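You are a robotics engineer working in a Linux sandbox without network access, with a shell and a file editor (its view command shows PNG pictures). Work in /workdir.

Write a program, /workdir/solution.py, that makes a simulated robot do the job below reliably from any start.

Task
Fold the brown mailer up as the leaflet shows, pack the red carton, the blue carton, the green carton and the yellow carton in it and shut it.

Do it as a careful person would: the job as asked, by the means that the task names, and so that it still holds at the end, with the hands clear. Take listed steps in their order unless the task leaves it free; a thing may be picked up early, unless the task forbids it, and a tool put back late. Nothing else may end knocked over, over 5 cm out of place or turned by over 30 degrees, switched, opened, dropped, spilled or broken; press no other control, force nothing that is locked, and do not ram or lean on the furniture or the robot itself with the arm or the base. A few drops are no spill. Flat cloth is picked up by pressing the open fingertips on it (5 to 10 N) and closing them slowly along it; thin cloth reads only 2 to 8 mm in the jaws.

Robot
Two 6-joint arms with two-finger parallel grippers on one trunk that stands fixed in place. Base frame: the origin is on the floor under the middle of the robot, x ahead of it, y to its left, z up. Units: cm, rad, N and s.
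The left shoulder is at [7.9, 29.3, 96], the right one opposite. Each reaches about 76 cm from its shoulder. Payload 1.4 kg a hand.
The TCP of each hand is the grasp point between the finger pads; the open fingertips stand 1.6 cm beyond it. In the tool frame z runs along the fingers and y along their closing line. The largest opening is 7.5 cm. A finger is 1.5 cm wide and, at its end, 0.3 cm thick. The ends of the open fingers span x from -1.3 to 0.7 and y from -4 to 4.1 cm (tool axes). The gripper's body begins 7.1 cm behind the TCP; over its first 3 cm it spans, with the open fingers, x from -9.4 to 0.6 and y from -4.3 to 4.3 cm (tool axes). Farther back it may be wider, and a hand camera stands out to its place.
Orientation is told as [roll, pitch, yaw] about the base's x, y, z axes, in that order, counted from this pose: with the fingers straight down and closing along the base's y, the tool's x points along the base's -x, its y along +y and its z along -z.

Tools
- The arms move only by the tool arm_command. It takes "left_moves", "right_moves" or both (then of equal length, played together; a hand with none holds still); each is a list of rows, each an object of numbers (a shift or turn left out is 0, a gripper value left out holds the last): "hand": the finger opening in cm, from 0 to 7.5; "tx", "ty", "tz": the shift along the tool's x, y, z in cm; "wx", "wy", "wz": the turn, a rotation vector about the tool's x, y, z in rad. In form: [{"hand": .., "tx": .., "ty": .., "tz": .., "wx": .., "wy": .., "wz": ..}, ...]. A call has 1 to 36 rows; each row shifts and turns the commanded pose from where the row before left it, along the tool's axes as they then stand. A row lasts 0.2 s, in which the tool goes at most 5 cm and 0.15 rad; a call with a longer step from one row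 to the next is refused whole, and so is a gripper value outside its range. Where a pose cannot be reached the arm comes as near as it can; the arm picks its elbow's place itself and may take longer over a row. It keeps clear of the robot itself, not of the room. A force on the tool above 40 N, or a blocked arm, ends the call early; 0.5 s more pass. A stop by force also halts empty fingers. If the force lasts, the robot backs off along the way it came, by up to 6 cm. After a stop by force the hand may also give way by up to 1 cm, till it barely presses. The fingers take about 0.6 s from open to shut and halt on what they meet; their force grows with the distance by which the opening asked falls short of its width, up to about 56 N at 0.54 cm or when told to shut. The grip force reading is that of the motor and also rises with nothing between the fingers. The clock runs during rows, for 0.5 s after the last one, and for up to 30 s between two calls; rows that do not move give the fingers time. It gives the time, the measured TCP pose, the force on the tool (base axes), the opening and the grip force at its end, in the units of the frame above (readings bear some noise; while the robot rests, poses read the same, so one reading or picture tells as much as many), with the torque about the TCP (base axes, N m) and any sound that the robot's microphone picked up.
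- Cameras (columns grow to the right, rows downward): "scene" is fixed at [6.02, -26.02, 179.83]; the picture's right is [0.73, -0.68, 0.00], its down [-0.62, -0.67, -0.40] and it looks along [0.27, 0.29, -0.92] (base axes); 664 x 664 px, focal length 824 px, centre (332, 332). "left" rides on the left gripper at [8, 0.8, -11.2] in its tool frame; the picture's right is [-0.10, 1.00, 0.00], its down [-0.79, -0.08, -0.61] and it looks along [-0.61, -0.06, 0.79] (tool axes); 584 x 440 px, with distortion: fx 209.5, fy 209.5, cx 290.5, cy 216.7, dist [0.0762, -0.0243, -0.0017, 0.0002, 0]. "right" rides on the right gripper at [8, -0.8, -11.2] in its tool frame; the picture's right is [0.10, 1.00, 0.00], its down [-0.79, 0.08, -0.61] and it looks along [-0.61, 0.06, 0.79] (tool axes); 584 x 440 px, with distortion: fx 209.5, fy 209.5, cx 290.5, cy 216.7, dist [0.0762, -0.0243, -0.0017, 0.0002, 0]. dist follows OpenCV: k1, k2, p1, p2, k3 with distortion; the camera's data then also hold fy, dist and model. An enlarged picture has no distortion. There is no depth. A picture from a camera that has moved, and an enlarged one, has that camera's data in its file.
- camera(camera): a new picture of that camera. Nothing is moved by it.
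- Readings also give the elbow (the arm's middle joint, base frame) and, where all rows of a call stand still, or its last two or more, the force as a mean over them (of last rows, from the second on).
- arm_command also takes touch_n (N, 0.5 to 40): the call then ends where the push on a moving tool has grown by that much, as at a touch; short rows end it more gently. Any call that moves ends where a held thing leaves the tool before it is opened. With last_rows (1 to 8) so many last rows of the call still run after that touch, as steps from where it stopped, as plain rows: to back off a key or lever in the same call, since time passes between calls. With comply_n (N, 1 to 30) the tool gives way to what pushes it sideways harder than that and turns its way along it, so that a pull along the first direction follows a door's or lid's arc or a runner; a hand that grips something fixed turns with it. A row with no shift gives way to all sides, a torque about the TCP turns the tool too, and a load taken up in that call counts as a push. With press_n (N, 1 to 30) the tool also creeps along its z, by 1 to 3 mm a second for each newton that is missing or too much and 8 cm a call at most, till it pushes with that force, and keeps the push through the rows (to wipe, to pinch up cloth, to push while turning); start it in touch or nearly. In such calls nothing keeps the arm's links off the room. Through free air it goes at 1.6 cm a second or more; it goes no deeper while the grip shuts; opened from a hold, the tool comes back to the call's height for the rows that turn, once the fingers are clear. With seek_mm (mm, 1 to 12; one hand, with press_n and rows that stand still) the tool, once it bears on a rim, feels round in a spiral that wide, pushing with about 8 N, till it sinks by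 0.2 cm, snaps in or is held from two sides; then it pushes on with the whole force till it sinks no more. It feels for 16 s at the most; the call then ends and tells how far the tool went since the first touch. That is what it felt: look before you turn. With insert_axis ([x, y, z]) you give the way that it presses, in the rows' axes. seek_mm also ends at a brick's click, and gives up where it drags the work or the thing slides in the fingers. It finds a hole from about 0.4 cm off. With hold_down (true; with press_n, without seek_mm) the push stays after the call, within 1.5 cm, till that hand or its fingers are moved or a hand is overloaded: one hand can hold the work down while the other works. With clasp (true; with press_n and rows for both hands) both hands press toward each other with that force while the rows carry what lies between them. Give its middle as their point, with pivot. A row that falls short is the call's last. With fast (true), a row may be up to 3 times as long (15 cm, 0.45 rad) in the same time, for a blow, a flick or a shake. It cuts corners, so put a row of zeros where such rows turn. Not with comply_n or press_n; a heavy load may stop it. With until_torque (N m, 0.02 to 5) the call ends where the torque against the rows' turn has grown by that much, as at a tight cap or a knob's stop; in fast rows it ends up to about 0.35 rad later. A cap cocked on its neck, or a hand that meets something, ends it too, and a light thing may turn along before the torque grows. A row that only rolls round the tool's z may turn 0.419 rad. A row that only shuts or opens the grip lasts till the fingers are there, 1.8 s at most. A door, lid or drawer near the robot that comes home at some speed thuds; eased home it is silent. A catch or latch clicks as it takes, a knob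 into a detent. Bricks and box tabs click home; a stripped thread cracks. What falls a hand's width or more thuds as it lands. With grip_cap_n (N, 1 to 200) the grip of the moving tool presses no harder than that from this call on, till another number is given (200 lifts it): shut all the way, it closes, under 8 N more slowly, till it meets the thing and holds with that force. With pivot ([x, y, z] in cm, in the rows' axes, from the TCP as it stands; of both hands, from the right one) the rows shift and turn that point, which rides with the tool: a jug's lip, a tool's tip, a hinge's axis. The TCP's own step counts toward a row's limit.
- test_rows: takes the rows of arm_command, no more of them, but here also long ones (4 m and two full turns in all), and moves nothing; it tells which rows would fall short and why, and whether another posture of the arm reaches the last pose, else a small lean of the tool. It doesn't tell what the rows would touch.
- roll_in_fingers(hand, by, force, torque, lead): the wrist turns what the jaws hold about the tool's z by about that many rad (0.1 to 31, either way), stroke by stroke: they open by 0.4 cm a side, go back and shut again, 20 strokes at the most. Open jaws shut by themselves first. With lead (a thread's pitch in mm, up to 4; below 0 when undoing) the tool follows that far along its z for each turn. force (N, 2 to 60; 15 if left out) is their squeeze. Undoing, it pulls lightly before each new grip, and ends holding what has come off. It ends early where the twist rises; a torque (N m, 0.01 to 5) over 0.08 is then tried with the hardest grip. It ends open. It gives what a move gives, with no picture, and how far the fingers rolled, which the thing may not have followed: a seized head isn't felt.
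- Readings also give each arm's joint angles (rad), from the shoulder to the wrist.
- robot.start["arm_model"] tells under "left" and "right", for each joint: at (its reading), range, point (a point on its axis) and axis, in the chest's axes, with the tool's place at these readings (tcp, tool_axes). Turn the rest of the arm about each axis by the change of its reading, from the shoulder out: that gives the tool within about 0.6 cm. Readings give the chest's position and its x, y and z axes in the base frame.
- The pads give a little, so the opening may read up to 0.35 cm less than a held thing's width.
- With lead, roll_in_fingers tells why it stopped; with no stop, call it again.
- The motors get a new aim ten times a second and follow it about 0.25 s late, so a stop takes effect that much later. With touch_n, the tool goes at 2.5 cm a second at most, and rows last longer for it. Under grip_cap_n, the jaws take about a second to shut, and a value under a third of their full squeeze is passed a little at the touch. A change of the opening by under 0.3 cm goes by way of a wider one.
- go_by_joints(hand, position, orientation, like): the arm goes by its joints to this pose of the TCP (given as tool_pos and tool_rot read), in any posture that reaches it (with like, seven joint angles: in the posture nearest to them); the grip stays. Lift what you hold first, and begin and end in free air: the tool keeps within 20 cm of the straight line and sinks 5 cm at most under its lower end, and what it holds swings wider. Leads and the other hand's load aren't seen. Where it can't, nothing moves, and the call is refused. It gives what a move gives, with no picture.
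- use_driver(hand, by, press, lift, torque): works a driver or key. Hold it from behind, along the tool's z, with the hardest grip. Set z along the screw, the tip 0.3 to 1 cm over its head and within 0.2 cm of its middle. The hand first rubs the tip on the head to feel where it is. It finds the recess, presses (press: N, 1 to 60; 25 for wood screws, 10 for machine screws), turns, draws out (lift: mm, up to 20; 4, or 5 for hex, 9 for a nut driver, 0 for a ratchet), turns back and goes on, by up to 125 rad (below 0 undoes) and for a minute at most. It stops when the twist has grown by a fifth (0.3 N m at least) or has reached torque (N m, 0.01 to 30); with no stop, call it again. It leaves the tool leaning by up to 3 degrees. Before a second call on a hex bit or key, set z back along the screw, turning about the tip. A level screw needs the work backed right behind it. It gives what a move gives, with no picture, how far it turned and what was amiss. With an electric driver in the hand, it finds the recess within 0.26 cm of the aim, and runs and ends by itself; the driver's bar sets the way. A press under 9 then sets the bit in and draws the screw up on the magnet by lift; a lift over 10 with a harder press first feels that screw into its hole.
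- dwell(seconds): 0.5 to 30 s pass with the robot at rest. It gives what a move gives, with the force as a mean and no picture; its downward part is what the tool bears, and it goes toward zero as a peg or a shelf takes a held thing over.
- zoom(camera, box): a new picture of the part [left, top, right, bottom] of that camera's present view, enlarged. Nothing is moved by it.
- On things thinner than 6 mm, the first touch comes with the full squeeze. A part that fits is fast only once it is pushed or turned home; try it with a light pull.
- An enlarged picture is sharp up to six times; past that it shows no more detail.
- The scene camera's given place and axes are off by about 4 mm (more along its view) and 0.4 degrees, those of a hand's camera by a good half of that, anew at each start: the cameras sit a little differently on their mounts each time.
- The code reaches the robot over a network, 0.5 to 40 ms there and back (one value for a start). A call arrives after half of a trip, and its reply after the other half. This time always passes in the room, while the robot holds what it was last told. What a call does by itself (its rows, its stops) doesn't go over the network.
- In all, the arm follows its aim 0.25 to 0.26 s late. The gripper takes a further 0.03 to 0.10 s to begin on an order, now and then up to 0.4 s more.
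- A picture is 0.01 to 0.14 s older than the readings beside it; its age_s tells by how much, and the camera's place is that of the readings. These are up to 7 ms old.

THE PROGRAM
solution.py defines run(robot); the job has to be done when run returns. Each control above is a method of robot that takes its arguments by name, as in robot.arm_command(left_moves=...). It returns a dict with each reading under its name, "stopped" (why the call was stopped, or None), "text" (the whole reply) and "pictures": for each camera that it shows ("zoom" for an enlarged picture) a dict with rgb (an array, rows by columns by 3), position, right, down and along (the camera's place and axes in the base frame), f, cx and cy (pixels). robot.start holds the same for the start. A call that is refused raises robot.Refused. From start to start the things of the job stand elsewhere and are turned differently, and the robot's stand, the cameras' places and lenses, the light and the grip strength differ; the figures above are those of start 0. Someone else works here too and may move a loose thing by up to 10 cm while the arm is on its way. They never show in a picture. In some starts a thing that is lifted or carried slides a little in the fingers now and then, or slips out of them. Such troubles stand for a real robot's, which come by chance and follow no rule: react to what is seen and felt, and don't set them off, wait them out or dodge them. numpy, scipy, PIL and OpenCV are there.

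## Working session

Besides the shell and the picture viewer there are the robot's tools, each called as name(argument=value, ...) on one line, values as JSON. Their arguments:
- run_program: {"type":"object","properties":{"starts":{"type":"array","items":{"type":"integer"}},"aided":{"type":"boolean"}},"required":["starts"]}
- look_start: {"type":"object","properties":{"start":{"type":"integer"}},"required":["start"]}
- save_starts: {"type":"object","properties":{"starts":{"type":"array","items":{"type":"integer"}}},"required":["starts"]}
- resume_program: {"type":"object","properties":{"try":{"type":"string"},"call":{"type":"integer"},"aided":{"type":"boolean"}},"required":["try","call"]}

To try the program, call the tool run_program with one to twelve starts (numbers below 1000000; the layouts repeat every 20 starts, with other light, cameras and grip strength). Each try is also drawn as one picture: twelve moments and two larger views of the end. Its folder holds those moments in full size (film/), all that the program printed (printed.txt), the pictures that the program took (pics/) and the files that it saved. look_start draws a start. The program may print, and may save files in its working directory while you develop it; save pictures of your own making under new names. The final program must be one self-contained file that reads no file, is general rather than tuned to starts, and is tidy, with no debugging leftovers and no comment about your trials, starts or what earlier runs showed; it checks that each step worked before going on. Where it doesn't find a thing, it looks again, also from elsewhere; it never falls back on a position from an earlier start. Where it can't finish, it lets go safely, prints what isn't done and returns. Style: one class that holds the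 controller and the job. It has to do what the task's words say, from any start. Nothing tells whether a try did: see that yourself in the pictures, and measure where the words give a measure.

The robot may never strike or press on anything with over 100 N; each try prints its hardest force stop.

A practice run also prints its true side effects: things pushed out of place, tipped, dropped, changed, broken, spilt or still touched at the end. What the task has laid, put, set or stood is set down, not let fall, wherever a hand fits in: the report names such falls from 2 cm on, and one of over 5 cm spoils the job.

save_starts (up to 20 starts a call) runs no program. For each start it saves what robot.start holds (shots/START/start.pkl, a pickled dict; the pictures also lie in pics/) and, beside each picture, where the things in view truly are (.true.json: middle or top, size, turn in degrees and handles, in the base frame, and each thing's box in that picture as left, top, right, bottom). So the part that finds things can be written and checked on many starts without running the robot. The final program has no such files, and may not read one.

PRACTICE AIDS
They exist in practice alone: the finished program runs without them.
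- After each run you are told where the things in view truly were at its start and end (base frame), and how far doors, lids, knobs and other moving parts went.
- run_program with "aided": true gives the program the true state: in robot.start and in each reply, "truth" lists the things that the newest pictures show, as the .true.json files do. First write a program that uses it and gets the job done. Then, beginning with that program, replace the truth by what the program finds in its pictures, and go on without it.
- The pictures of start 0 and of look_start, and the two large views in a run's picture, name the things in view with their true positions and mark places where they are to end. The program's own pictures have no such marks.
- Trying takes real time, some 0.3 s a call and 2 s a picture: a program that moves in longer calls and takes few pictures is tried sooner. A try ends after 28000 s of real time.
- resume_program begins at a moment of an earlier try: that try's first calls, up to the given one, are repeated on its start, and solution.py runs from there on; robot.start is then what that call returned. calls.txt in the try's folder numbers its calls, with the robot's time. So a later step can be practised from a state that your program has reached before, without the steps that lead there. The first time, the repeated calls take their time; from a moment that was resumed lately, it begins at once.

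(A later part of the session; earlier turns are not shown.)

```bash
cd /workdir && cat src/f_lid.py src/g_job.py src/z_dev.py src/build.py
```

```text
    # ------------------------------------------------------------------ the lid

    def lid_frame(self, angle):
        """The lid's hinge, the way along the lid from it, and the lid's inward normal."""
        slope = self.fold['back'] + angle
        return arc(BACK_HINGE, U, Z, WALL, self.fold['back']), arc(0, U, Z, 1, slope), arc(0, Z, -U, 1, slope)

    def curl(self, s, hinge, out, inside, R, radius, force, start, angle):
        """Folds a flap of the lid: one fingertip goes round with it, the other stays behind the lid."""
        def touch(a, push=0.0):
            tip = arc(0, out, inside, radius, a) - arc(0, inside, -out, CARD / 2 + 0.35 * max(cos(a), 0), a)
            grip = max(tip @ inside + np.interp(a, [90, 130], [0.7, 0.2]), 0)
            along = cos(a) * np.interp(a, [110, 140], [1, 0.3]) * inside - sin(a) * out
            return Way(hinge + tip - grip / 2 * inside, R, grip, push * along)
        self.go(s, Way(hinge + radius * out - 2.5 * inside, R, 0), step=2.5)
        self.go(s, *[touch(a, force * (a >= start)) for a in np.linspace(0, angle, 7)], step=0.8, wait=4)
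        self.go(s, *[touch(a) for a in np.linspace(angle, 45, 5)[1:]], step=1.5)
        self.arm[s].way_out.insert(0, Way(touch(45).p + 4 * out, R))

    def fold_tuck(self, s, angle):
        self.hold_lid(-s, 8)
        hinge, along, inside = self.lid_frame(self.fold['lid'])
        hinge = hinge + LID * along + 2 * V
        R = stance(-90, 90 - self.fold['back'] - self.fold['lid'], 25)
        self.approach(s, Way(vec(5, 18, 21), R, 0), Way(hinge + 7 * along - 2.5 * inside + 4 * V, R))
        self.curl(s, hinge, along, inside, R, 3.6, 4.2, self.fold['tuck'], angle)
        self.fold['tuck'] = 60

    def fold_wing(self, s, angle):
        self.hold_front(-s)
        hinge, along, inside = self.lid_frame(self.fold['lid'])
        hinge = hinge + 4 * along + WING_V * V
        R = stance(-90, 90 - self.fold['back'] - self.fold['lid'], 72)
        self.approach(s, Way(hinge + 9 * V - 2.5 * inside + Z, R, 0))
        self.curl(s, hinge, V, inside, R, 3.1, 2.5, self.fold['wing', s], angle)
        self.fold['wing', s] = 93

    def on_lid(self, angle, radius=6.5):
        """The place of a fingertip on the outside of the lid."""
        hinge, along, inside = self.lid_frame(angle)
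        return hinge + radius * along - 0.25 * inside - 1.5 * V

    def tuck_in(self, s):
        """Brings the lid down between two fingertips, one of which bends the tuck in behind the front wall.

        The other hand backs the box meanwhile.
        """
        def on_both(lid, tuck):
            hinge, along, inside = self.lid_frame(lid)
            normal = arc(0, inside, -along, 1, tuck)
            push, spring = np.clip((tuck - 58) / 12, 0, 4.2), min((lid - rest) * (1.2 if rest < 20 else 0.45), 15.5)
            force = push * normal + (spring - push * (3.1 + LID * cos(tuck))) / 6.5 * inside
            on_tuck = arc(hinge + LID * along - 1.5 * V, along, inside, 2.8, tuck) - 0.25 * normal
            return pads(on_tuck, self.on_lid(lid), pointing, force)
        self.free_hands()
        behind, backing = 8.5 + 15 * cos(min(self.fold['back'], 90)), vec(HALF_U + 0.85, 0, 2.2)
        self.approach(-s, Way(vec(behind, 17, 10), stance(inward=58), 0), Way(vec(behind, 0, 2.2)))
        self.go(-s, Way(backing), step=0.8)
        rest, pointing, trim = min(self.fold['lid'], 52), stance(inward=25)[:, 2], np.zeros(3)
        start = on_both(rest, self.fold['tuck'])
        start = swung(start, start.p - start.grip / 2 * start.R[:, 1], turn(y=-20))
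        self.approach(s, Way(vec(start.p[0], 16, start.p[2] + 6), start.R, start.grip), Way(start.p + 5 * Z))
        self.go(s, Way(start.p), step=1.2)
        place = self.box
        for lid, tuck in ((13, 78), (25, 92), (37, 102), (47, 109), (54, 114), (61, 115), (68, 113)):
            way = on_both(max(lid, rest), tuck)
            self.arm[s].holds, self.arm[s].way_out = 'tuck', [Way(way.p + 9 * Z, grip=7.5), Way(way.p + vec(0, 18, 10))]
            for _ in range(3):
                self.move({s: [way._replace(force=way.force + trim)],
                           -s: [Way(backing, force=-max(way.force[0] + trim[0] - 1.5, 0) * U)]}, step=0.6)
                miss = (way.p - self.tip(s)) * (U + Z) + max(self.tip(-s)[0] - backing[0], 0) * U
                trim = np.clip(trim + 1.8 * miss, -2.5, 2.5)
                if np.linalg.norm(miss) < 0.2:
                    break
            self.fold.update({'lid': max(lid, rest), 'tuck': tuck})
            if lid < 50:
                self.look()
            if np.linalg.norm((self.box - place)[:2]) > 1.8:
                raise InterruptedError('the lid does not come down')
        self.go(s, pads(vec(-6.6, -1.5, 6.9), self.on_lid(72), pointing, -2 * Z),
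                pads(vec(-7.2, -1.5, 7.2), self.on_lid(82), pointing), step=0.7, wait=3)
        self.fold.update({'lid': 80, 'tuck': 95})

    def press_lid(self, s):
        """Presses the tucked-in lid home."""
        self.free_hands()
        R = stance(inward=10)
        self.approach(s, Way(vec(-2, 16, 16), R, 0), Way(vec(-2, -1.5, 14)))
        self.go(s, Way(self.on_lid(62, 8)), step=1.5)
        self.go(s, Way(self.on_lid(90, 8), force=-3 * Z), Way(force=-8 * Z), step=0.6, wait=5)
        self.fold.update({'lid': 90, 'tuck': 90})

    # ------------------------------------------------------------------ the job

    def recover(self):
        """Lets go and takes both hands clear, from wherever trouble has left them."""
        for s in sorted(SIDES, key=lambda s: self.arm[s].holds is not None):
            self.escape(s)

    def until(self, what, done, action, s, *hinges, tries=4):
        """Repeats an action of one hand until a look at some hinges shows that it has worked."""
        for attempt in range(tries):
            if done():
                return
            try:
                action(attempt)
                self.withdraw(s)
            except InterruptedError as trouble:
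                print(f'{what}: {trouble}')
                self.recover()
            self.look(*hinges)
        if not done():
            raise RuntimeError(f'{what} did not work')

    def set_crease(self, s, hinge, action, angle, least, wanted, most):
        """Bends a hinge to an angle, and farther each time, until it comes to rest at `least` or more."""
        def bend(attempt):
            nonlocal angle
            if attempt and self.fold[hinge] > least - 25:
                angle = min(angle + (wanted - self.fold[hinge]) / 0.62, most)
            action(angle)
        name = hinge if isinstance(hinge, str) else f'{NAME[hinge[1]]} {hinge[0]}'
        self.until(f'folding the {name}', lambda: self.fold[hinge] >= least, bend, s, hinge)

    def handle_carton(self, colour, action):
        """Does something with a carton and looks where it lies then."""
        try:
            action(colour)
            self.free_hands()
            self.find_cartons([colour])
        except InterruptedError as trouble:
            print(f'moving the {colour} carton: {trouble}')
            self.recover()
            self.look()
            self.find_cartons()

    def make_room(self):
        self.free_hands()
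        for colour in 3 * COLOURS:
            if self.in_the_way(self.cartons[colour], self.work):
                self.handle_carton(colour, self.clear_away)

    def near_hand(self):
        """The hand toward which the mailer lies or is turned."""
        return LEFT if self.box[1] + 3 * self.box[2] > 0 else RIGHT

    def lead_hand(self):
        """The hand that gets at its back ear more easily."""
        def cost(s):
            pry = Way(vec(7.3, 15.5, 0.3), stance(inward=15), 4)
            return self.strain(s, pry) + self.to_base(s, pry).p[0] / 5 - 5 * min(self.room(s, pry, None), 1)
        return min(SIDES, key=cost)

    def raise_back(self):
        s = self.lead_hand()
        self.until('lifting the back wall', lambda: self.fold['back'] > 22,
                   lambda attempt: self.lift_back(s, attempt), s, 'back', ('back ear', s), tries=12)
        s = self.near_hand()
        self.set_crease(s, 'back', lambda angle: self.fold_back(s, angle), 151, 84.5, 88, 162)

    def raise_front(self):
        s = self.near_hand()
        self.until('lifting the front wall', lambda: self.fold['front'] > 30, lambda _: self.lift_front(s), s, 'front')
        s = self.near_hand()
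        self.set_crease(s, 'front', lambda angle: self.fold_front(s, angle), 148, 84, 88, 162)

    def fold_ears(self):
        for s, wall in product(SIDES, END):
            self.set_crease(s, (wall + ' ear', s), lambda angle: self.fold_ear(s, wall, angle),
                            140 + 5 * END[wall], 60, 78, 160)

    def fold_sides(self):
        for s in SIDES[::-1]:
            self.until(f'raising the {NAME[s]} wall', lambda: self.fold['outer', s] > 25, lambda _: self.raise_flap(s),
                       s, ('outer', s))
            self.until(f'locking the {NAME[s]} wall', lambda: s in self.latched, lambda _: self.lock_side(s),
                       s, ('outer', s), ('top', s), ('inner', s), tries=6)

    def pack_cartons(self):
        def waiting():
            return [colour for colour, carton in self.cartons.items() if not self.is_packed(carton)]
        self.free_hands()
        self.find_cartons()
        for _ in range(18):
            if not waiting():
                return
            self.handle_carton(min(waiting(), key=lambda colour: self.cartons[colour].pose[0]), self.pack)
        raise RuntimeError('the cartons could not all be packed')

    def fold_flaps(self):
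        self.set_crease(LEFT, 'tuck', lambda angle: self.fold_tuck(LEFT, angle), 96, 50, 58, 125)
        for s in SIDES:
            self.set_crease(s, ('wing', s), lambda angle: self.fold_wing(s, angle), 163, 85, 93, 170)

    def shut(self):
        s = self.near_hand()
        self.until('shutting the lid', lambda: self.fold['lid'] > 86,
                   lambda _: self.press_lid(s) if self.fold['lid'] > 62 else self.tuck_in(s), s, 'lid', 'tuck', tries=7)

    def steps(self):
        return [('find the mailer and the cartons', self.survey), ('make room', self.make_room),
                ('raise the back wall', self.raise_back), ('raise the front wall', self.raise_front),
                ('fold the ears in', self.fold_ears), ('lock the side walls', self.fold_sides),
                ('pack the cartons', self.pack_cartons), ('fold the wings and the tuck', self.fold_flaps),
                ('shut the lid', self.shut)]

    def run(self):
        steps, setbacks = self.steps(), 0
        while steps and setbacks < 6:
            try:
                if setbacks:
                    self.recover()
                steps[0][1]()
                steps, setbacks = steps[1:], 0
            except (InterruptedError, self.robot.Refused) as trouble:
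                print(f'{steps[0][0]}: {trouble}')
                setbacks += 1
            except RuntimeError as trouble:
                print(f'Giving up: {trouble}.')
                break
        with suppress(RuntimeError, self.robot.Refused):
            self.recover()
        print(f'Not done: {", ".join(name for name, _ in steps)}.' if steps else 'The mailer is folded, packed and shut.')


def run(robot):
    MailerJob(robot).run()


# ======================================================================== DEV
import pickle, sys, base64, traceback, os
np.set_printoptions(suppress=True, linewidth=250, precision=2)
TN = {'front wall': 'front', 'back wall': 'back', 'lid': 'lid', 'tuck flap': 'tuck'}
SH = {'base': 'tip', 'front': 'F', 'back': 'B', 'lid': 'Lid', 'tuck': 'T'}
for s_ in SIDES:
    for a_, b_, c_ in (('front ear', 'front ear', 'fe'), ('back ear', 'back ear', 'be'), ('outer wall', 'outer', 'o'), ('wall top', 'top', 't'), ('inner wall', 'inner', 'i'), ('lid wing', 'wing', 'w')):
        TN[NAME[s_] + ' ' + a_] = (b_, s_); SH[b_, s_] = NAME[s_][0].upper() + c_
fm = lambda v, d=1: ','.join('%.*f' % (d, x + 0) for x in v)
class Tap:
    def __init__(t, r, job): t.r = r; t.job = job; t.start = r.start; t.Refused = r.Refused; t.n = 0
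    def __getattr__(t, k):
        def f(**kw):
            t.n += 1; out = getattr(t.r, k)(**kw); t.job.absorb(out); t.job.keep(k, kw, out); return out
        return f
class Dev(MailerJob):
    def __init__(s, robot):
        s.log = open('log.txt', 'w'); s.T = dict(fold=dict.fromkeys(HINGES, 0.), cartons={}); s.shown = dict(s.T['fold']); s.recs = []; s.stand_in = type(robot).__name__ == 'Sim'
        tap = Tap(robot, s)
        if STATE:
            d = pickle.loads(base64.b64decode(STATE)); tap.n = d.pop('n'); s.__dict__.update(thaw(d)); s.robot = tap
            for a in s.arm.values(): vars(a).setdefault('adrift', False)
        else: MailerJob.__init__(s, tap)
        s.absorb(robot.start)
    def say(s, *a): print(*a, file=s.log, flush=True)
    def absorb(s, out):
        s.fresh = set()
        for t in out.get('truth', []):
            if t['name'] == 'brown mailer': s.T['box'] = vec(*t['centre'][:2], (t['yaw'] + 180) % 180 - 90); s.T['z'] = t['centre'][2] - 74; s.T['tilt'] = s.T['fold']['base'] = t['tilt']; s.fresh.add('box')
            elif 'now' in t: s.T['fold'][TN[t['name'][13:]]] = t['now']; s.fresh.add(TN[t['name'][13:]]); s.T.setdefault('when', {})[TN[t['name'][13:]]] = s.robot.n
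            elif t['name'].endswith('carton'): s.T['cartons'][t['name'][:-7]] = t
    def keep(s, k, kw, out):
        if k in ('zoom', 'camera') and out.get('pictures') and SAVE:
            pic = dict(list(out['pictures'].values())[0]); pic['rgb'] = cv2.imencode('.png', pic['rgb'])[1]
            os.makedirs('rec', exist_ok=True); pickle.dump(dict(n=s.robot.n, k=k, kw=kw, pic=pic, truth=out.get('truth'), T=s.T, state=s.frozen()), open('rec/%04d.pkl' % s.robot.n, 'wb'))
    def tr(s, full=False):
        if 'box' not in s.T: return ''
        o = 'box %s/%.0f' % (fm(s.T['box']), s.T['tilt'])
        for k, a in list(s.T['fold'].items())[1:]:
            if abs(a - s.shown[k]) > 2 or (full and abs(a) > 1.5): o += ' %s=%.0f' % (SH[k], a); s.shown[k] = a
        return o
    def caller(s):
        f = sys._getframe(2)
        while f.f_code.co_name in ('go', 'move', 'settle'): f = f.f_back
        return f.f_code.co_name
    def move(s, ways, **kw):
        h = list(ways)[0]
        if s.caller() in SPLIT and len(ways) == 1 and len(ways[h]) > 1:
            for w in ways[h][:-1]: s.move({h: [w]}, **dict(kw, wait=0)); PICS and s.view(SCENE, corners(frame(s.box)[0] + 10 * Z, vec(9, 14, 12)))
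            return s.move({h: ways[h][-1:]}, **kw)
        try: MailerJob.move(s, ways, **kw)
        finally:
            h = list(ways)[0]; L = s.reading; a = s.aim(h).p; F = s.to_box(h, frame(s.box)[0] + L[NAME[h] + '_contact_force']).p; st = s.solve(h, *s.arm[h].aim[:2], s.arm[h].q)[1]
            s.say('%d %.0f %s %s @%s e%s F%s w%.2f' % (s.robot.n, L['t'], s.caller(), NAME[h][0], fm(a), fm(s.tip(h) - a), fm(F, 0), s.width(h)), 'STRAIN%d' % st if st > 4 else '', s.tr())
            if s.stand_in and s.caller() in SNAP: s.robot.r.snap(s.caller())
    def play(s, rows, options):
        out = MailerJob.play(s, rows, options); x = [l for l in s.reading['text'].split('\n') if 'heard' in l or 'HIT' in l]
        s.absorb(s.reading)
        if out[0] or x: s.say('  !!', (out[0] or '').replace("(the readings are from after the stop)", "")[:150], *x)
        return out
    def frozen(s):
        return freeze({k: v for k, v in s.__dict__.items() if k not in ('log', 'recs', 'robot', 'stand_in')} | dict(n=s.robot.n, reading={k: v for k, v in s.reading.items() if k != 'pictures'}))
    def mark(s, name):
        pickle.dump(s.frozen(), open('state_%s.pkl' % name, 'wb')); s.say('== MARK', name, 'call', s.robot.n, 't', s.reading['t'], s.tr(True))
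        if s.stand_in: s.robot.r.dump(name)
    def until(s, what, *a, **k):
        s.say('--', what); MailerJob.until(s, what, *a, **k)
    def blind(s): return s.stand_in and not RENDER
    def true_cartons(s):
        return {c: Block(vec(*t['centre'][:2], t['yaw']), CARTON) for c, t in s.T['cartons'].items()}
    def survey(s):
        if not s.blind(): return MailerJob.survey(s)
        s.box = s.T['box']; s.cartons = s.true_cartons(); o, A = frame(s.box)
        P = np.vstack([o + p.outline @ A.T for p in PANELS.values()] + [block_points(c) for c in s.cartons.values()])[:, :2]; s.table = np.array([P.min(0), P.max(0)])
    def look(s, *hinges):
        s.asked = hinges; s.looks = getattr(s, 'looks', 0) + 1
        if s.blind(): s.robot.zoom()
        elif TRUTH: s.mailer_views(3)
        else:
            n0 = s.robot.n; pri = dict(s.fold)
            try: MailerJob.look(s, *hinges)
            except InterruptedError:
                if not GUARD: raise
                s.say('  GUARD lost')
            if s.robot.n - n0 > 3: s.say('  WIDE look', n0 + 1, s.robot.n - n0)
        if TRUTH or s.blind(): s.box = s.T['box'] + NOISE * np.random.randn(3) * [.1, .1, .5]; s.fold.update(s.T['fold']); s.say('  look', s.tr(), *['[%s=%.0f%s]' % (SH[h], s.fold[h], '' if s.robot.n - s.T.get('when', {}).get(h, 0) < 4 else '?') for h in hinges])
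        else:
            new = lambda h: h == 'base' or s.T.get('when', {}).get(h, 0) > n0
            s.say('  look', n0 + 1, fm(s.box), *['[%s=%.0f]' % (SH[h], s.fold[h]) for h in hinges], *(['| err', fm(s.box - s.T['box'])] + ['%s%+.0f%s' % (SH[h], s.fold[h] - a, '' if new(h) else '?') for h, a in s.T['fold'].items() if abs(s.fold[h] - a) > (2 if h in hinges else 5) and (new(h) or h in hinges)] if 'box' in s.T else []))
            if GUARD and 'box' in s.T:
                bad = [h for h, a in s.T['fold'].items() if new(h) and abs(s.fold[h] - a) > (25 if h[0] in ('top', 'inner') else 12)]
                far = np.abs((s.box - s.T['box']) * [1, 1, .25]).max() > .8
                if bad or far: s.say('  GUARD', n0 + 1, 'pose' * bool(far), *['%s %.0f>%.0f(%.0f)' % (SH[h], pri[h], s.fold[h], s.T['fold'][h]) for h in bad])
                if far: s.box = s.T['box']
                s.fold.update({h: s.T['fold'][h] for h in s.T['fold'] if h in bad or (far and new(h))})
    def find_cartons(s, *a):
        if s.blind(): s.look(); s.cartons = s.true_cartons()
        else: MailerJob.find_cartons(s, *a)
        s.say('  cartons', *['%s %s/%.0f' % (c, fm(s.to_box(1, frame(b.pose)[0]).p[:2]), (b.pose[2] - s.box[2]) % 180) for c, b in s.cartons.items()])
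    def see_carton(s, eye, colour, guess):
        if s.blind(): return 0, s.true_cartons()[colour]
        m, b = MailerJob.see_carton(s, eye, colour, guess)
        if b: s.say('  see', NAME[eye], '%.2f' % m, s.cerr(colour, b), '' if b.size[2] == 2 else 'TIPPED')
        return m, b
    def cerr(s, c, b):
        if c not in s.T['cartons']: return c + ' ?'
        e = b.pose - s.true_cartons()[c].pose; e[2] = (e[2] + 90) % 180 - 90; return c + ' ' + fm(e)
    def find_blank(s, *a):
        MailerJob.find_blank(s, *a); s.say('  blank', fm(s.box, 2), s.tr(), 'leaflet', s.leaflet)
        if 'box' in s.T and not s.arm[1].fit.any():
            (a, A), (b, B) = frame(s.box), frame(s.T['box']); s.scene = s.scene._replace(p=b + B @ A.T @ (s.scene.p - a), R=B @ A.T @ s.scene.R); s.box = s.T['box']
    def calibrate(s, h):
        global fit_arm; keep = fit_arm; got = []
        def spy(arm, sg): got[:] = sg; return keep(arm, sg)
        fit_arm = spy
        try: ok = MailerJob.calibrate(s, h)
        finally: fit_arm = keep
        arm = s.arm[h]; E = []
        for q, seen in got:
            p, R = true_pose(arm, q, arm.fit); c = mounted(arm.lens, p, R, arm.fit); W = seen.R @ c.R.T; E.append(np.r_[seen.p + W @ (p - c.p) - p, np.degrees(rotation_vector(W))])
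        s.say('  CAL', NAME[h], len(got), 'rms', fm(np.std(E, 0), 2), 'fit', fm(arm.fit, 1)); return ok
    def view(s, eye, points=None):
        f = sys._getframe(1); who = []
        while f.f_back: who.append(f.f_code.co_name); f = f.f_back
        s.why = dict(eye=eye, who=who, hinges=getattr(s, 'asked', ())); return MailerJob.view(s, eye, points)
def freeze(x):
    if isinstance(x, SimpleNamespace): return ('__ns', freeze(vars(x)))
    if hasattr(x, '_fields'): return ('__nt', type(x).__name__, [freeze(v) for v in x])
    if isinstance(x, dict): return {k: freeze(v) for k, v in x.items()}
    return [freeze(v) for v in x] if isinstance(x, list) else x
def thaw(x):
    if isinstance(x, tuple) and len(x) and isinstance(x[0], str):
        if x[0] == '__ns': return SimpleNamespace(**thaw(x[1]))
        if x[0] == '__nt': return globals()[x[1]](*thaw(x[2]))
    if isinstance(x, dict): return {k: thaw(v) for k, v in x.items()}
    return [thaw(v) for v in x] if isinstance(x, list) else x
GUARD = False; ANCHOR = False; SPLIT = (); PICS = False; RENDER = False; STATE = None; TRUTH = True; SAVE = True; NOISE = 0; SNAP = (); FIRST = 0; LAST = 9; EXTRA = None
def run(robot):
    j = Dev(robot); globals()['print'] = lambda *a, **k: __import__('builtins').print(*a, **(k or dict(file=j.log, flush=True)))
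    try:
        if ANCHOR: [j.anchor(h) for h in SIDES if not j.arm[h].holds]
        for k, (name, step) in list(enumerate(j.steps()))[FIRST:LAST]:
            step(); j.mark(k + 1)
        if EXTRA: EXTRA(j)
    except Exception:
        j.say('FAILED', ''.join(traceback.format_exc().splitlines(True)[-1 if sys.exc_info()[0] is RuntimeError else -8:]))
    j.say('END', j.tr(True))
"""build.py [final | key=value ...]  (state=path embeds a saved state; x=file appends a file)"""
import sys,base64,pickle
def build(args):
    src=''.join(open('/workdir/src/'+f+'.py').read() for f in 'a_head a_model a_see b_ctrl c_see d_fold e_pack f_lid g_job'.split())
    if 'final' in args: return src
    src+=open('/workdir/src/z_dev.py').read()
    for a in args:
        k,v=a.split('=',1)
        src+='STATE=%r\n'%base64.b64encode(pickle.dumps(pickle.load(open(v,'rb'))['state']) if '/rec/' in v else open(v,'rb').read()).decode() if k=='state' else open(v).read() if k=='x' else a+'\n'
    return src
if __name__=='__main__': s=build(sys.argv[1:]); compile(s,'s','exec'); open('/workdir/solution.py','w').write(s)
```

```bash
cd /workdir && cat src/d_fold.py
```

```text
    # ------------------------------------------------------------------ holding the mailer

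    def press_down(self, s, u, v):
        """Holds the mailer by pressing a part of it on the table."""
        R, p = stance(inward=8), vec(u, v, CARD)
        if self.arm[s].holds == 'base' and np.linalg.norm(self.aim(s).p - p) < 1.2:
            return
        self.withdraw(s)
        self.approach(s, Way(p + 11 * Z + 2 * V, R, 0), Way(p + 3.5 * Z, R))
        self.go(s, Way(p), Way(force=-23 * Z), step=0.6)
        self.arm[s].holds = 'base'

    def pinch(self, s, part):
        """Shuts the fingers and checks that card is between them."""
        self.arm[s].holds = part
        self.go(s, Way(grip=0), wait=0.6, grip_cap_n=200)
        if not 0.12 < self.width(s) < 0.8:
            raise InterruptedError(f'the fingers missed the {part}')

    def carry(self, s, pose):
        """Slides the pinched mailer to a pose."""
        way = self.aim(s)
        self.box = np.array(pose)
        self.go(s, way, step=0.8, carrying=True)

    def hold_front(self, s):
        """Holds the mailer in its place by its upright front wall."""
        if self.arm[s].holds == 'front' and self.width(s) > 0.12:
            return
        self.free_hands()
        R, hinge = stance(-90, 3, 42), vec(-HALF_U, 2.5, CARD / 2)
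        p = arc(hinge, -U, Z, 3.5, self.fold['front'])
        self.approach(s, Way(vec(-6, 14, 12), stance(-70, inward=35), 4), Way(p + 4 * Z, R))
        self.go(s, Way(p), step=1.5)
        self.pinch(s, 'front')
        self.carry(s, self.work)
        self.go(s, Way(force=-12 * Z))
        self.look()

    def lid_grip(self, back, lid, out=0.0):
        """The pinch on the side of the lid, or `out` cm short of it, with the back wall and the lid at these angles."""
        R = stance(-90, inward=70)
        way = swung(Way(vec(HALF_U, 6.2, 8) - out * R[:, 2], R), BACK_HINGE + WALL * Z, turn(y=-lid))
        return swung(way, BACK_HINGE, turn(y=90 - back))

    def take_lid(self, s):
        """Pinches the upright lid from the side, just above its hinge."""
        angles = self.fold['back'], self.fold['lid']
        self.approach(s, self.lid_grip(*angles, 11)._replace(grip=5))
        self.go(s, self.lid_grip(*angles), step=2)
        self.pinch(s, 'lid')

    def hold_lid(self, s, force):
        """Holds the mailer in its place by its upright lid, pressed down with some force."""
        if self.arm[s].holds == 'lid' and self.width(s) > 0.12 and self.fold['base'] < 8:
            return
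        self.free_hands()
        self.take_lid(s)
        self.carry(s, self.work)
        self.go(s, Way(force=-force * Z))
        self.look()

    def free_hands(self):
        """Takes both hands off the mailer, and looks how it lies then."""
        busy = any(self.arm[s].way_out for s in SIDES)
        for s in sorted(SIDES, key=lambda s: self.arm[s].holds is not None):
            self.withdraw(s)
        if busy:
            self.look()

    # ------------------------------------------------------------------ back and front walls

    def pry_ear(self, s, push):
        """Lifts a back ear off the table by the friction of a fingertip pushed against its edge."""
        def at(radius, angle):
            return arc(vec(7.3, EAR_V + 0.25, 0), V, Z, radius, angle)
        self.approach(s, Way(at(EAR + 0.8, 0) + 6 * Z, stance(), 0))
        self.go(s, Way(at(EAR + 0.7, 0) + Z), step=2)
        self.go(s, Way(at(EAR + 0.5, 0)), Way(force=-4.5 * Z), step=0.4)
        self.move({s: [Way(at(EAR, 0), force=vec(0, -min(push, 8), -4.5))],
                   -s: [Way(force=vec(0, -0.35 * push, -24))]}, step=0.4, wait=0.4)
        self.go(s, *[Way(at(EAR, a), force=-np.interp(a, [27, 42], [push, 3.2]) * V)
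                     for a in (7, 15, 22, 28, 35, 42)], step=0.35, wait=1)
        self.move({s: [Way(at(EAR + 1, 0) + 3.7 * Z, force=0 * Z)], -s: [Way(force=-23 * Z)]}, step=1)

    def lift_back(self, s, attempt):
        """Starts the back wall's crease by its ear, and draws the blank to its first place by it."""
        ear = ('back ear', s)
        self.press_down(-s, 6.5, 5)
        if self.fold[ear] < 10:
            return self.pry_ear(s, 10.5 + min(attempt, 4) / 2 if self.fold[ear] < 5 else 6)

        def lower_finger(p, R, grip):
            return Way(p - R[:, 1] * grip / 2, R, grip)
        flat, R = stance(inward=30), stance(ahead=-15, inward=30)
        p = arc(vec(7, EAR_V, CARD / 2), V, Z, 1.5, 60)
        R = stance(ahead=-15 + self.strain(s, Way(p, R)), inward=30)
        self.approach(s, lower_finger(vec(7, 14.8, 5), flat, 4))
        self.go(s, lower_finger(vec(7, 13.8, 0.35), flat, 4), step=1.5)
        self.go(s, lower_finger(vec(7, 12, 0.35), flat, 4), *[lower_finger(p, R, g) for g in (4, 3, 2, 1, 0)], step=0.8)
        self.pinch(s, 'ear')
        self.withdraw(-s)

        def raised(angle, out=0):
            return swung(Way(p - out * R[:, 2], R), BACK_HINGE, turn(y=-angle))
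        self.go(s, *map(raised, np.linspace(10, 68, 6)), step=0.6, wait=4, carrying=True)
        self.go(s, *map(raised, (57, 46, 36)), step=0.8, carrying=True)
        self.fold.update({'back': 32, ear: 55})
        self.box = self.box + vec(0, -1.4, 7) * s
        self.look()
        p, R, _, _ = self.aim(s)
        self.arm[s].way_out = [Way(p - 7 * R[:, 2])]
        self.carry(s, self.first_place(self.work))
        self.fold.update({'back': 29, ear: 32})

    def crease(self, s, wall, touch, angle):
        """Presses a wall down to an angle, as hard as it takes, and keeps it there while the crease sets.

        `touch` gives the fingertip's waypoint for a distance from the hinge and an angle.
        """
        end, force, held, reached = END[wall], 5, 0, 137
        for _ in range(13):
            goal = min(reached + 4, angle)
            way = touch(4.6, goal)
            self.go(s, way._replace(force=vec(-end * (0.8 + 0.15 * force), 0, -force)), step=1, wait=1)
            u, _, z = arc(0, end * U, Z, 4.6, goal) + self.tip(s) - way.p
            reached = np.degrees(np.arctan2(z, end * u))
            force = np.clip(force + np.interp(angle - reached, [-3, 0, 4.5], [-9, 0, 7]), 0, 30)
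            held += reached > angle - 2
            if held == 4:
                break

    def fold_back(self, s, angle):
        """Folds the back wall far over, so that it springs back to upright."""
        def touch(radius, angle, force=0.0, v=-3, inward=8, ahead=-6):
            normal = arc(0, Z, -U, 1, angle)
            p = arc(BACK_HINGE + v * V, U, Z, radius, angle) + 0.6 * U - CARD / 2 * normal
            return Way(p, stance(0, ahead, inward), 0, force * normal)
        self.press_down(-s, 0, 16.8)
        self.look()
        start = self.fold['back'] + 0.7 * self.fold['lid'] - 13
        self.approach(s, touch(17, start + 20, 0, 18, 50, 25), touch(17, start, 0, 13, 50, 28))
        self.go(s, touch(17, start, 0, 5.8, 50, 28), step=2.5)
        self.go(s, *[touch(17, a, 0, 5.8, 50, (110 - a) / 3.3) for a in np.linspace(start, 86, 5)[1:]], step=1.5)
        self.arm[s].way_out = [Way(vec(11, 5, 11), stance(inward=25)), Way(vec(10, 19, 13))]
        self.go(s, touch(16, 88, 0, 2, 35, -3), touch(11, 90, 0, -2, 28, -4), step=1.5)
        crank = [touch(9.5, 95, 1, -3, 24, -4), touch(9, 102, 1.8, -3, 18, -3), touch(9, 112, 2, -3, 12, -3),
                 touch(8.5, 122, 2.2), touch(7, 131, 2.5), touch(4.9, 137, 4)]
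        self.go(s, *crank, step=1)
        self.crease(s, 'back', touch, angle)
        self.go(s, *[way._replace(force=0 * Z) for way in crank[::-1]], touch(10, 82, 0, 0, 22, 0), step=1.2)
        self.fold.update({'back': 86, ('back ear', LEFT): -25, ('back ear', RIGHT): -25})

    def lift_front(self, s):
        """Starts the front wall's crease.  The other hand tips the mailer back, so that it can be pinched."""
        def grip(slope, angle, out=0):
            hinge = arc(BACK_HINGE + 3.5 * V, -U, Z, 2 * HALF_U, slope)
            R = stance(-90, 90 - max(angle, 52), 20)
            return Way(arc(hinge, -U, Z, 3.2, angle) - out * R[:, 2], R)
        self.hold_lid(-s, 0)
        self.go(-s, *[self.lid_grip(angle, self.fold['lid']) for angle in (76, 64, 52)], step=0.8, carrying=True)
        self.arm[-s].way_out = [self.lid_grip(52, self.fold['lid'], 11)]
        self.fold.update({'base': 20, 'back': 75})
        self.look()
        slope = self.fold['base']
        start = slope + self.fold['front']
        self.approach(s, Way(vec(-8, 15, 15), stance(-60, 20, 25), 7), grip(slope, start, 4.5))
        self.go(s, grip(slope, start), step=1.2)
        self.pinch(s, 'front')
        self.withdraw(-s)
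        self.go(s, grip(slope, 52), grip(slope / 2, 65), grip(7, 77), grip(4, 90), grip(2, 102),
                step=0.8, wait=2.5, carrying=True)
        self.go(s, grip(1, 85), grip(0, 70), grip(0, 58), step=0.9, carrying=True)
        self.arm[s].way_out = [grip(0, 60, 5), Way(vec(-8, 15, 13), stance(-60, 15, 25))]
        self.fold.update({'front': 52, 'base': 0})
        self.carry(s, self.work)

    def fold_front(self, s, angle):
        """Folds the front wall far over, so that it springs back to upright."""
        def touch(radius, angle, force=0.0):
            normal = arc(0, Z, U, 1, angle)
            p = arc(vec(-HALF_U, -3.5, CARD / 2), -U, Z, radius, angle) - 0.25 * U - CARD / 2 * normal + 0.2 * Z
            return Way(p, stance(-90, np.interp(angle, [55, 100], [20, 10]), 20), 0, force * normal)
        self.press_down(-s, 0, 16.8)
        self.look()
        rest = self.fold['front']
        start = touch(4.6, rest - 20)
        self.approach(s, Way(vec(-8, 14, 13), stance(-60, 15, 25), 0), Way(start.p + vec(0, 2, 6), start.R))
        self.go(s, start, step=2)
        self.go(s, *[touch(4.5, a, min((a - rest) / 12, 3.8)) for a in np.linspace(rest, 135, 5)], step=0.9)
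        self.fold['front'] = 133
        self.look()
        self.crease(s, 'front', touch, angle)
        self.go(s, *[touch(4.6, a) for a in (135, 110, 85, 65)], step=1.2)
        self.fold.update({'front': 86, ('front ear', LEFT): -25, ('front ear', RIGHT): -25})

    # ------------------------------------------------------------------ ears and side walls

    def fold_ear(self, s, wall, angle):
        """Pushes an ear round its hinge with the shut fingers."""
        end, ear = END[wall], (wall + ' ear', s)
        if wall == 'front':
            self.hold_front(-s)
        else:
            self.hold_lid(-s, 5)
        up = arc(0, end * U, Z, 1, self.fold[wall])
        inside = np.cross(up, end * V)
        hinge = vec(end * HALF_U, EAR_V, CARD / 2) + 1.9 * up

        def touch(a):
            p = arc(hinge, V, inside, 3.4, a) - arc(0, inside, -V, 0.5, a)
            if wall == 'front':
                return Way(p, stance(-90, inward=35), 0)
            return Way(p, turn(z=np.interp(a, [-30, 20, 120], [-8, 10, 55])) @ stance(inward=47), 0)

        def push(a):
            return touch(a)._replace(force=arc(0, inside, -V, 1.3, a))
        first = min(self.fold[ear], 60)
        start = touch(max(first - 25, -65))
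        self.approach(s, Way(start.p + vec(0, 5, 6), start.R, 0))
        self.go(s, Way(start.p + vec(end, 2.5, 1.5)), start, step=2)
        self.go(s, *map(push, np.linspace(first, angle, 8)), step=1, wait=3)
        self.go(s, touch(110)._replace(force=0 * Z), touch(80), touch(50), step=1.5)
        self.arm[s].way_out = [Way(touch(50).p + vec(0, 4, 5), touch(50).R)]
        self.fold[ear] = 75

    def square_back(self, s):
        """Sets the back wall upright and the lid in line with it, so that a side flap clears both ear and wing."""
        lid = self.fold['lid']
        self.take_lid(s)
        self.go(s, self.lid_grip(90, lid), self.lid_grip(90, -18 * (lid > 0)), step=0.6, wait=2, carrying=True)
        self.go(s, self.lid_grip(89, 0), step=0.6, carrying=True)
        self.arm[s].way_out = [self.lid_grip(89, 0, 11)]
        self.withdraw(s)
        self.fold.update({'back': 88, 'lid': 0})
        self.look()

    def raise_flap(self, s):
        """Creases a side flap upward.  The other hand lifts the mailer for the fingers to get under it."""
        self.hold_front(-s)
        held = self.aim(-s)
        self.approach(s, Way(vec(FLAP_U, 24, 6), stance(inward=48), 0))
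        self.go(-s, Way(force=0 * Z), swung(Way(held.p + 3 * Z, held.R), HALF_V * V, turn(x=-2.5)), step=1)
        self.go(s, Way(vec(FLAP_U, 22.5, 0.7)), Way(vec(FLAP_U, 19, 0.7)), step=1.2)
        self.go(-s, held, Way(force=-12 * Z), step=1)
        self.go(s, *[on_flap(a, a, 1.4) for a in (20, 40, 60, 78, 98)], step=1, wait=2)
        self.go(s, *[on_flap(a, a, 0) for a in (80, 60, 40)], step=1.5)
        self.arm[s].way_out = [Way(vec(FLAP_U, 22, 10))]
        self.fold.update({('outer', s): 48, ('front ear', s): 87, ('back ear', s): 85})

    def roll_wall(self, s):
        """Rolls the end of a raised side flap over the ears and down into the box."""
        def straddle(wall, end, force):
            inner = on_flap(wall, end, force)
            outer = arc(vec(FLAP_U, HALF_V, CARD / 2), V, Z, np.interp(end - wall, [55, 105, 165], [4.85, 3, 1.8]), wall)
            clear = np.interp(end - wall, [55, 80], [1.3, 0.33])
            return pads(inner.p, outer - arc(0, Z, -V, clear, wall), R[:, 2], inner.force * Z)
        for _ in range(2):
            if not 85 < self.fold['back'] < 91.5 - 0.45 * self.fold['lid']:
                self.square_back(s)
        R, rest, curl = stance(ahead=24), self.fold['outer', s], self.fold['top', s] + self.fold['inner', s]
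        if curl < 60:
            start = on_flap(rest - 10, rest + curl - 10, 0)
            self.approach(s, start._replace(p=start.p + vec(0, 6, 3)))
            self.go(s, *[on_flap(a, a + curl, 1.4) for a in np.linspace(rest - 10, 95, 4)], step=1)
            self.go(s, on_flap(90, max(120, 95 + curl), 2.3), step=0.7)
        else:
            start = straddle(rest - 8, rest + curl - 25, 0)
            self.approach(s, start._replace(p=start.p - 7 * start.R[:, 2]))
            self.go(s, start, *[straddle(a, a + curl - 12, 0) for a in np.linspace(rest, 90, 4)], step=1)
        for end in (145, 170, 195, 210, 225, 240, 250):
            if end > 80 + curl:
                self.go(s, straddle(90, end, 2.5), step=0.4)

    def seat_tab(self, s):
        """Squeezes a rolled wall, which brings its tab to the slot, and draws the pinch down until the tab clicks."""
        R, clicks = stance(ahead=24), self.clicks
        for lift in (0.1, 0.3, 0.3):
            self.go(s, Way(vec(FLAP_U, 8.5, self.tip(s)[2] + lift), R, 0, 0 * Z), step=0.3, wait=0.8)
            if self.width(s) < 1.1:
                break
        for squeeze in (13, 7, 19):
            if self.clicks == clicks and self.width(s) < 1.1:
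                self.go(s, Way(force=0 * Z), Way(grip=1.4), wait=0.4)
                self.go(s, Way(vec(FLAP_U, 8.5, 2)), Way(grip=0), step=0.3, wait=0.8, grip_cap_n=squeeze)
            for part in (1, 1.5, 1.8):
                if self.clicks == clicks and self.tip(s)[2] > 1.1:
                    self.go(s, Way(force=-min(part * squeeze, 30) * Z), wait=0.6)
        self.go(s, Way(force=0 * Z))
        self.go(s, Way(grip=3), wait=0.4, grip_cap_n=200)
        if self.clicks > clicks:
            self.latched.add(s)
        self.fold.update({('outer', s): 90, ('top', s): 80, ('inner', s): 99,
                          ('front ear', s): 90, ('back ear', s): 90})

    def lock_side(self, s):
        """Rolls a side wall, unless that is done, and locks it."""
        self.hold_front(-s)
        ways = [Way(vec(-4, 18, 14), stance(ahead=24), 4), Way(vec(-4.6, 8.2, 10), stance(ahead=24))]
        if self.fold['top', s] + self.fold['inner', s] < 155:
            self.roll_wall(s)
        else:
            self.approach(s, *ways)
            self.go(s, Way(vec(FLAP_U, 8, 2.2)), step=1.2)
        self.seat_tab(s)
        self.arm[s].way_out = ways[::-1]
```

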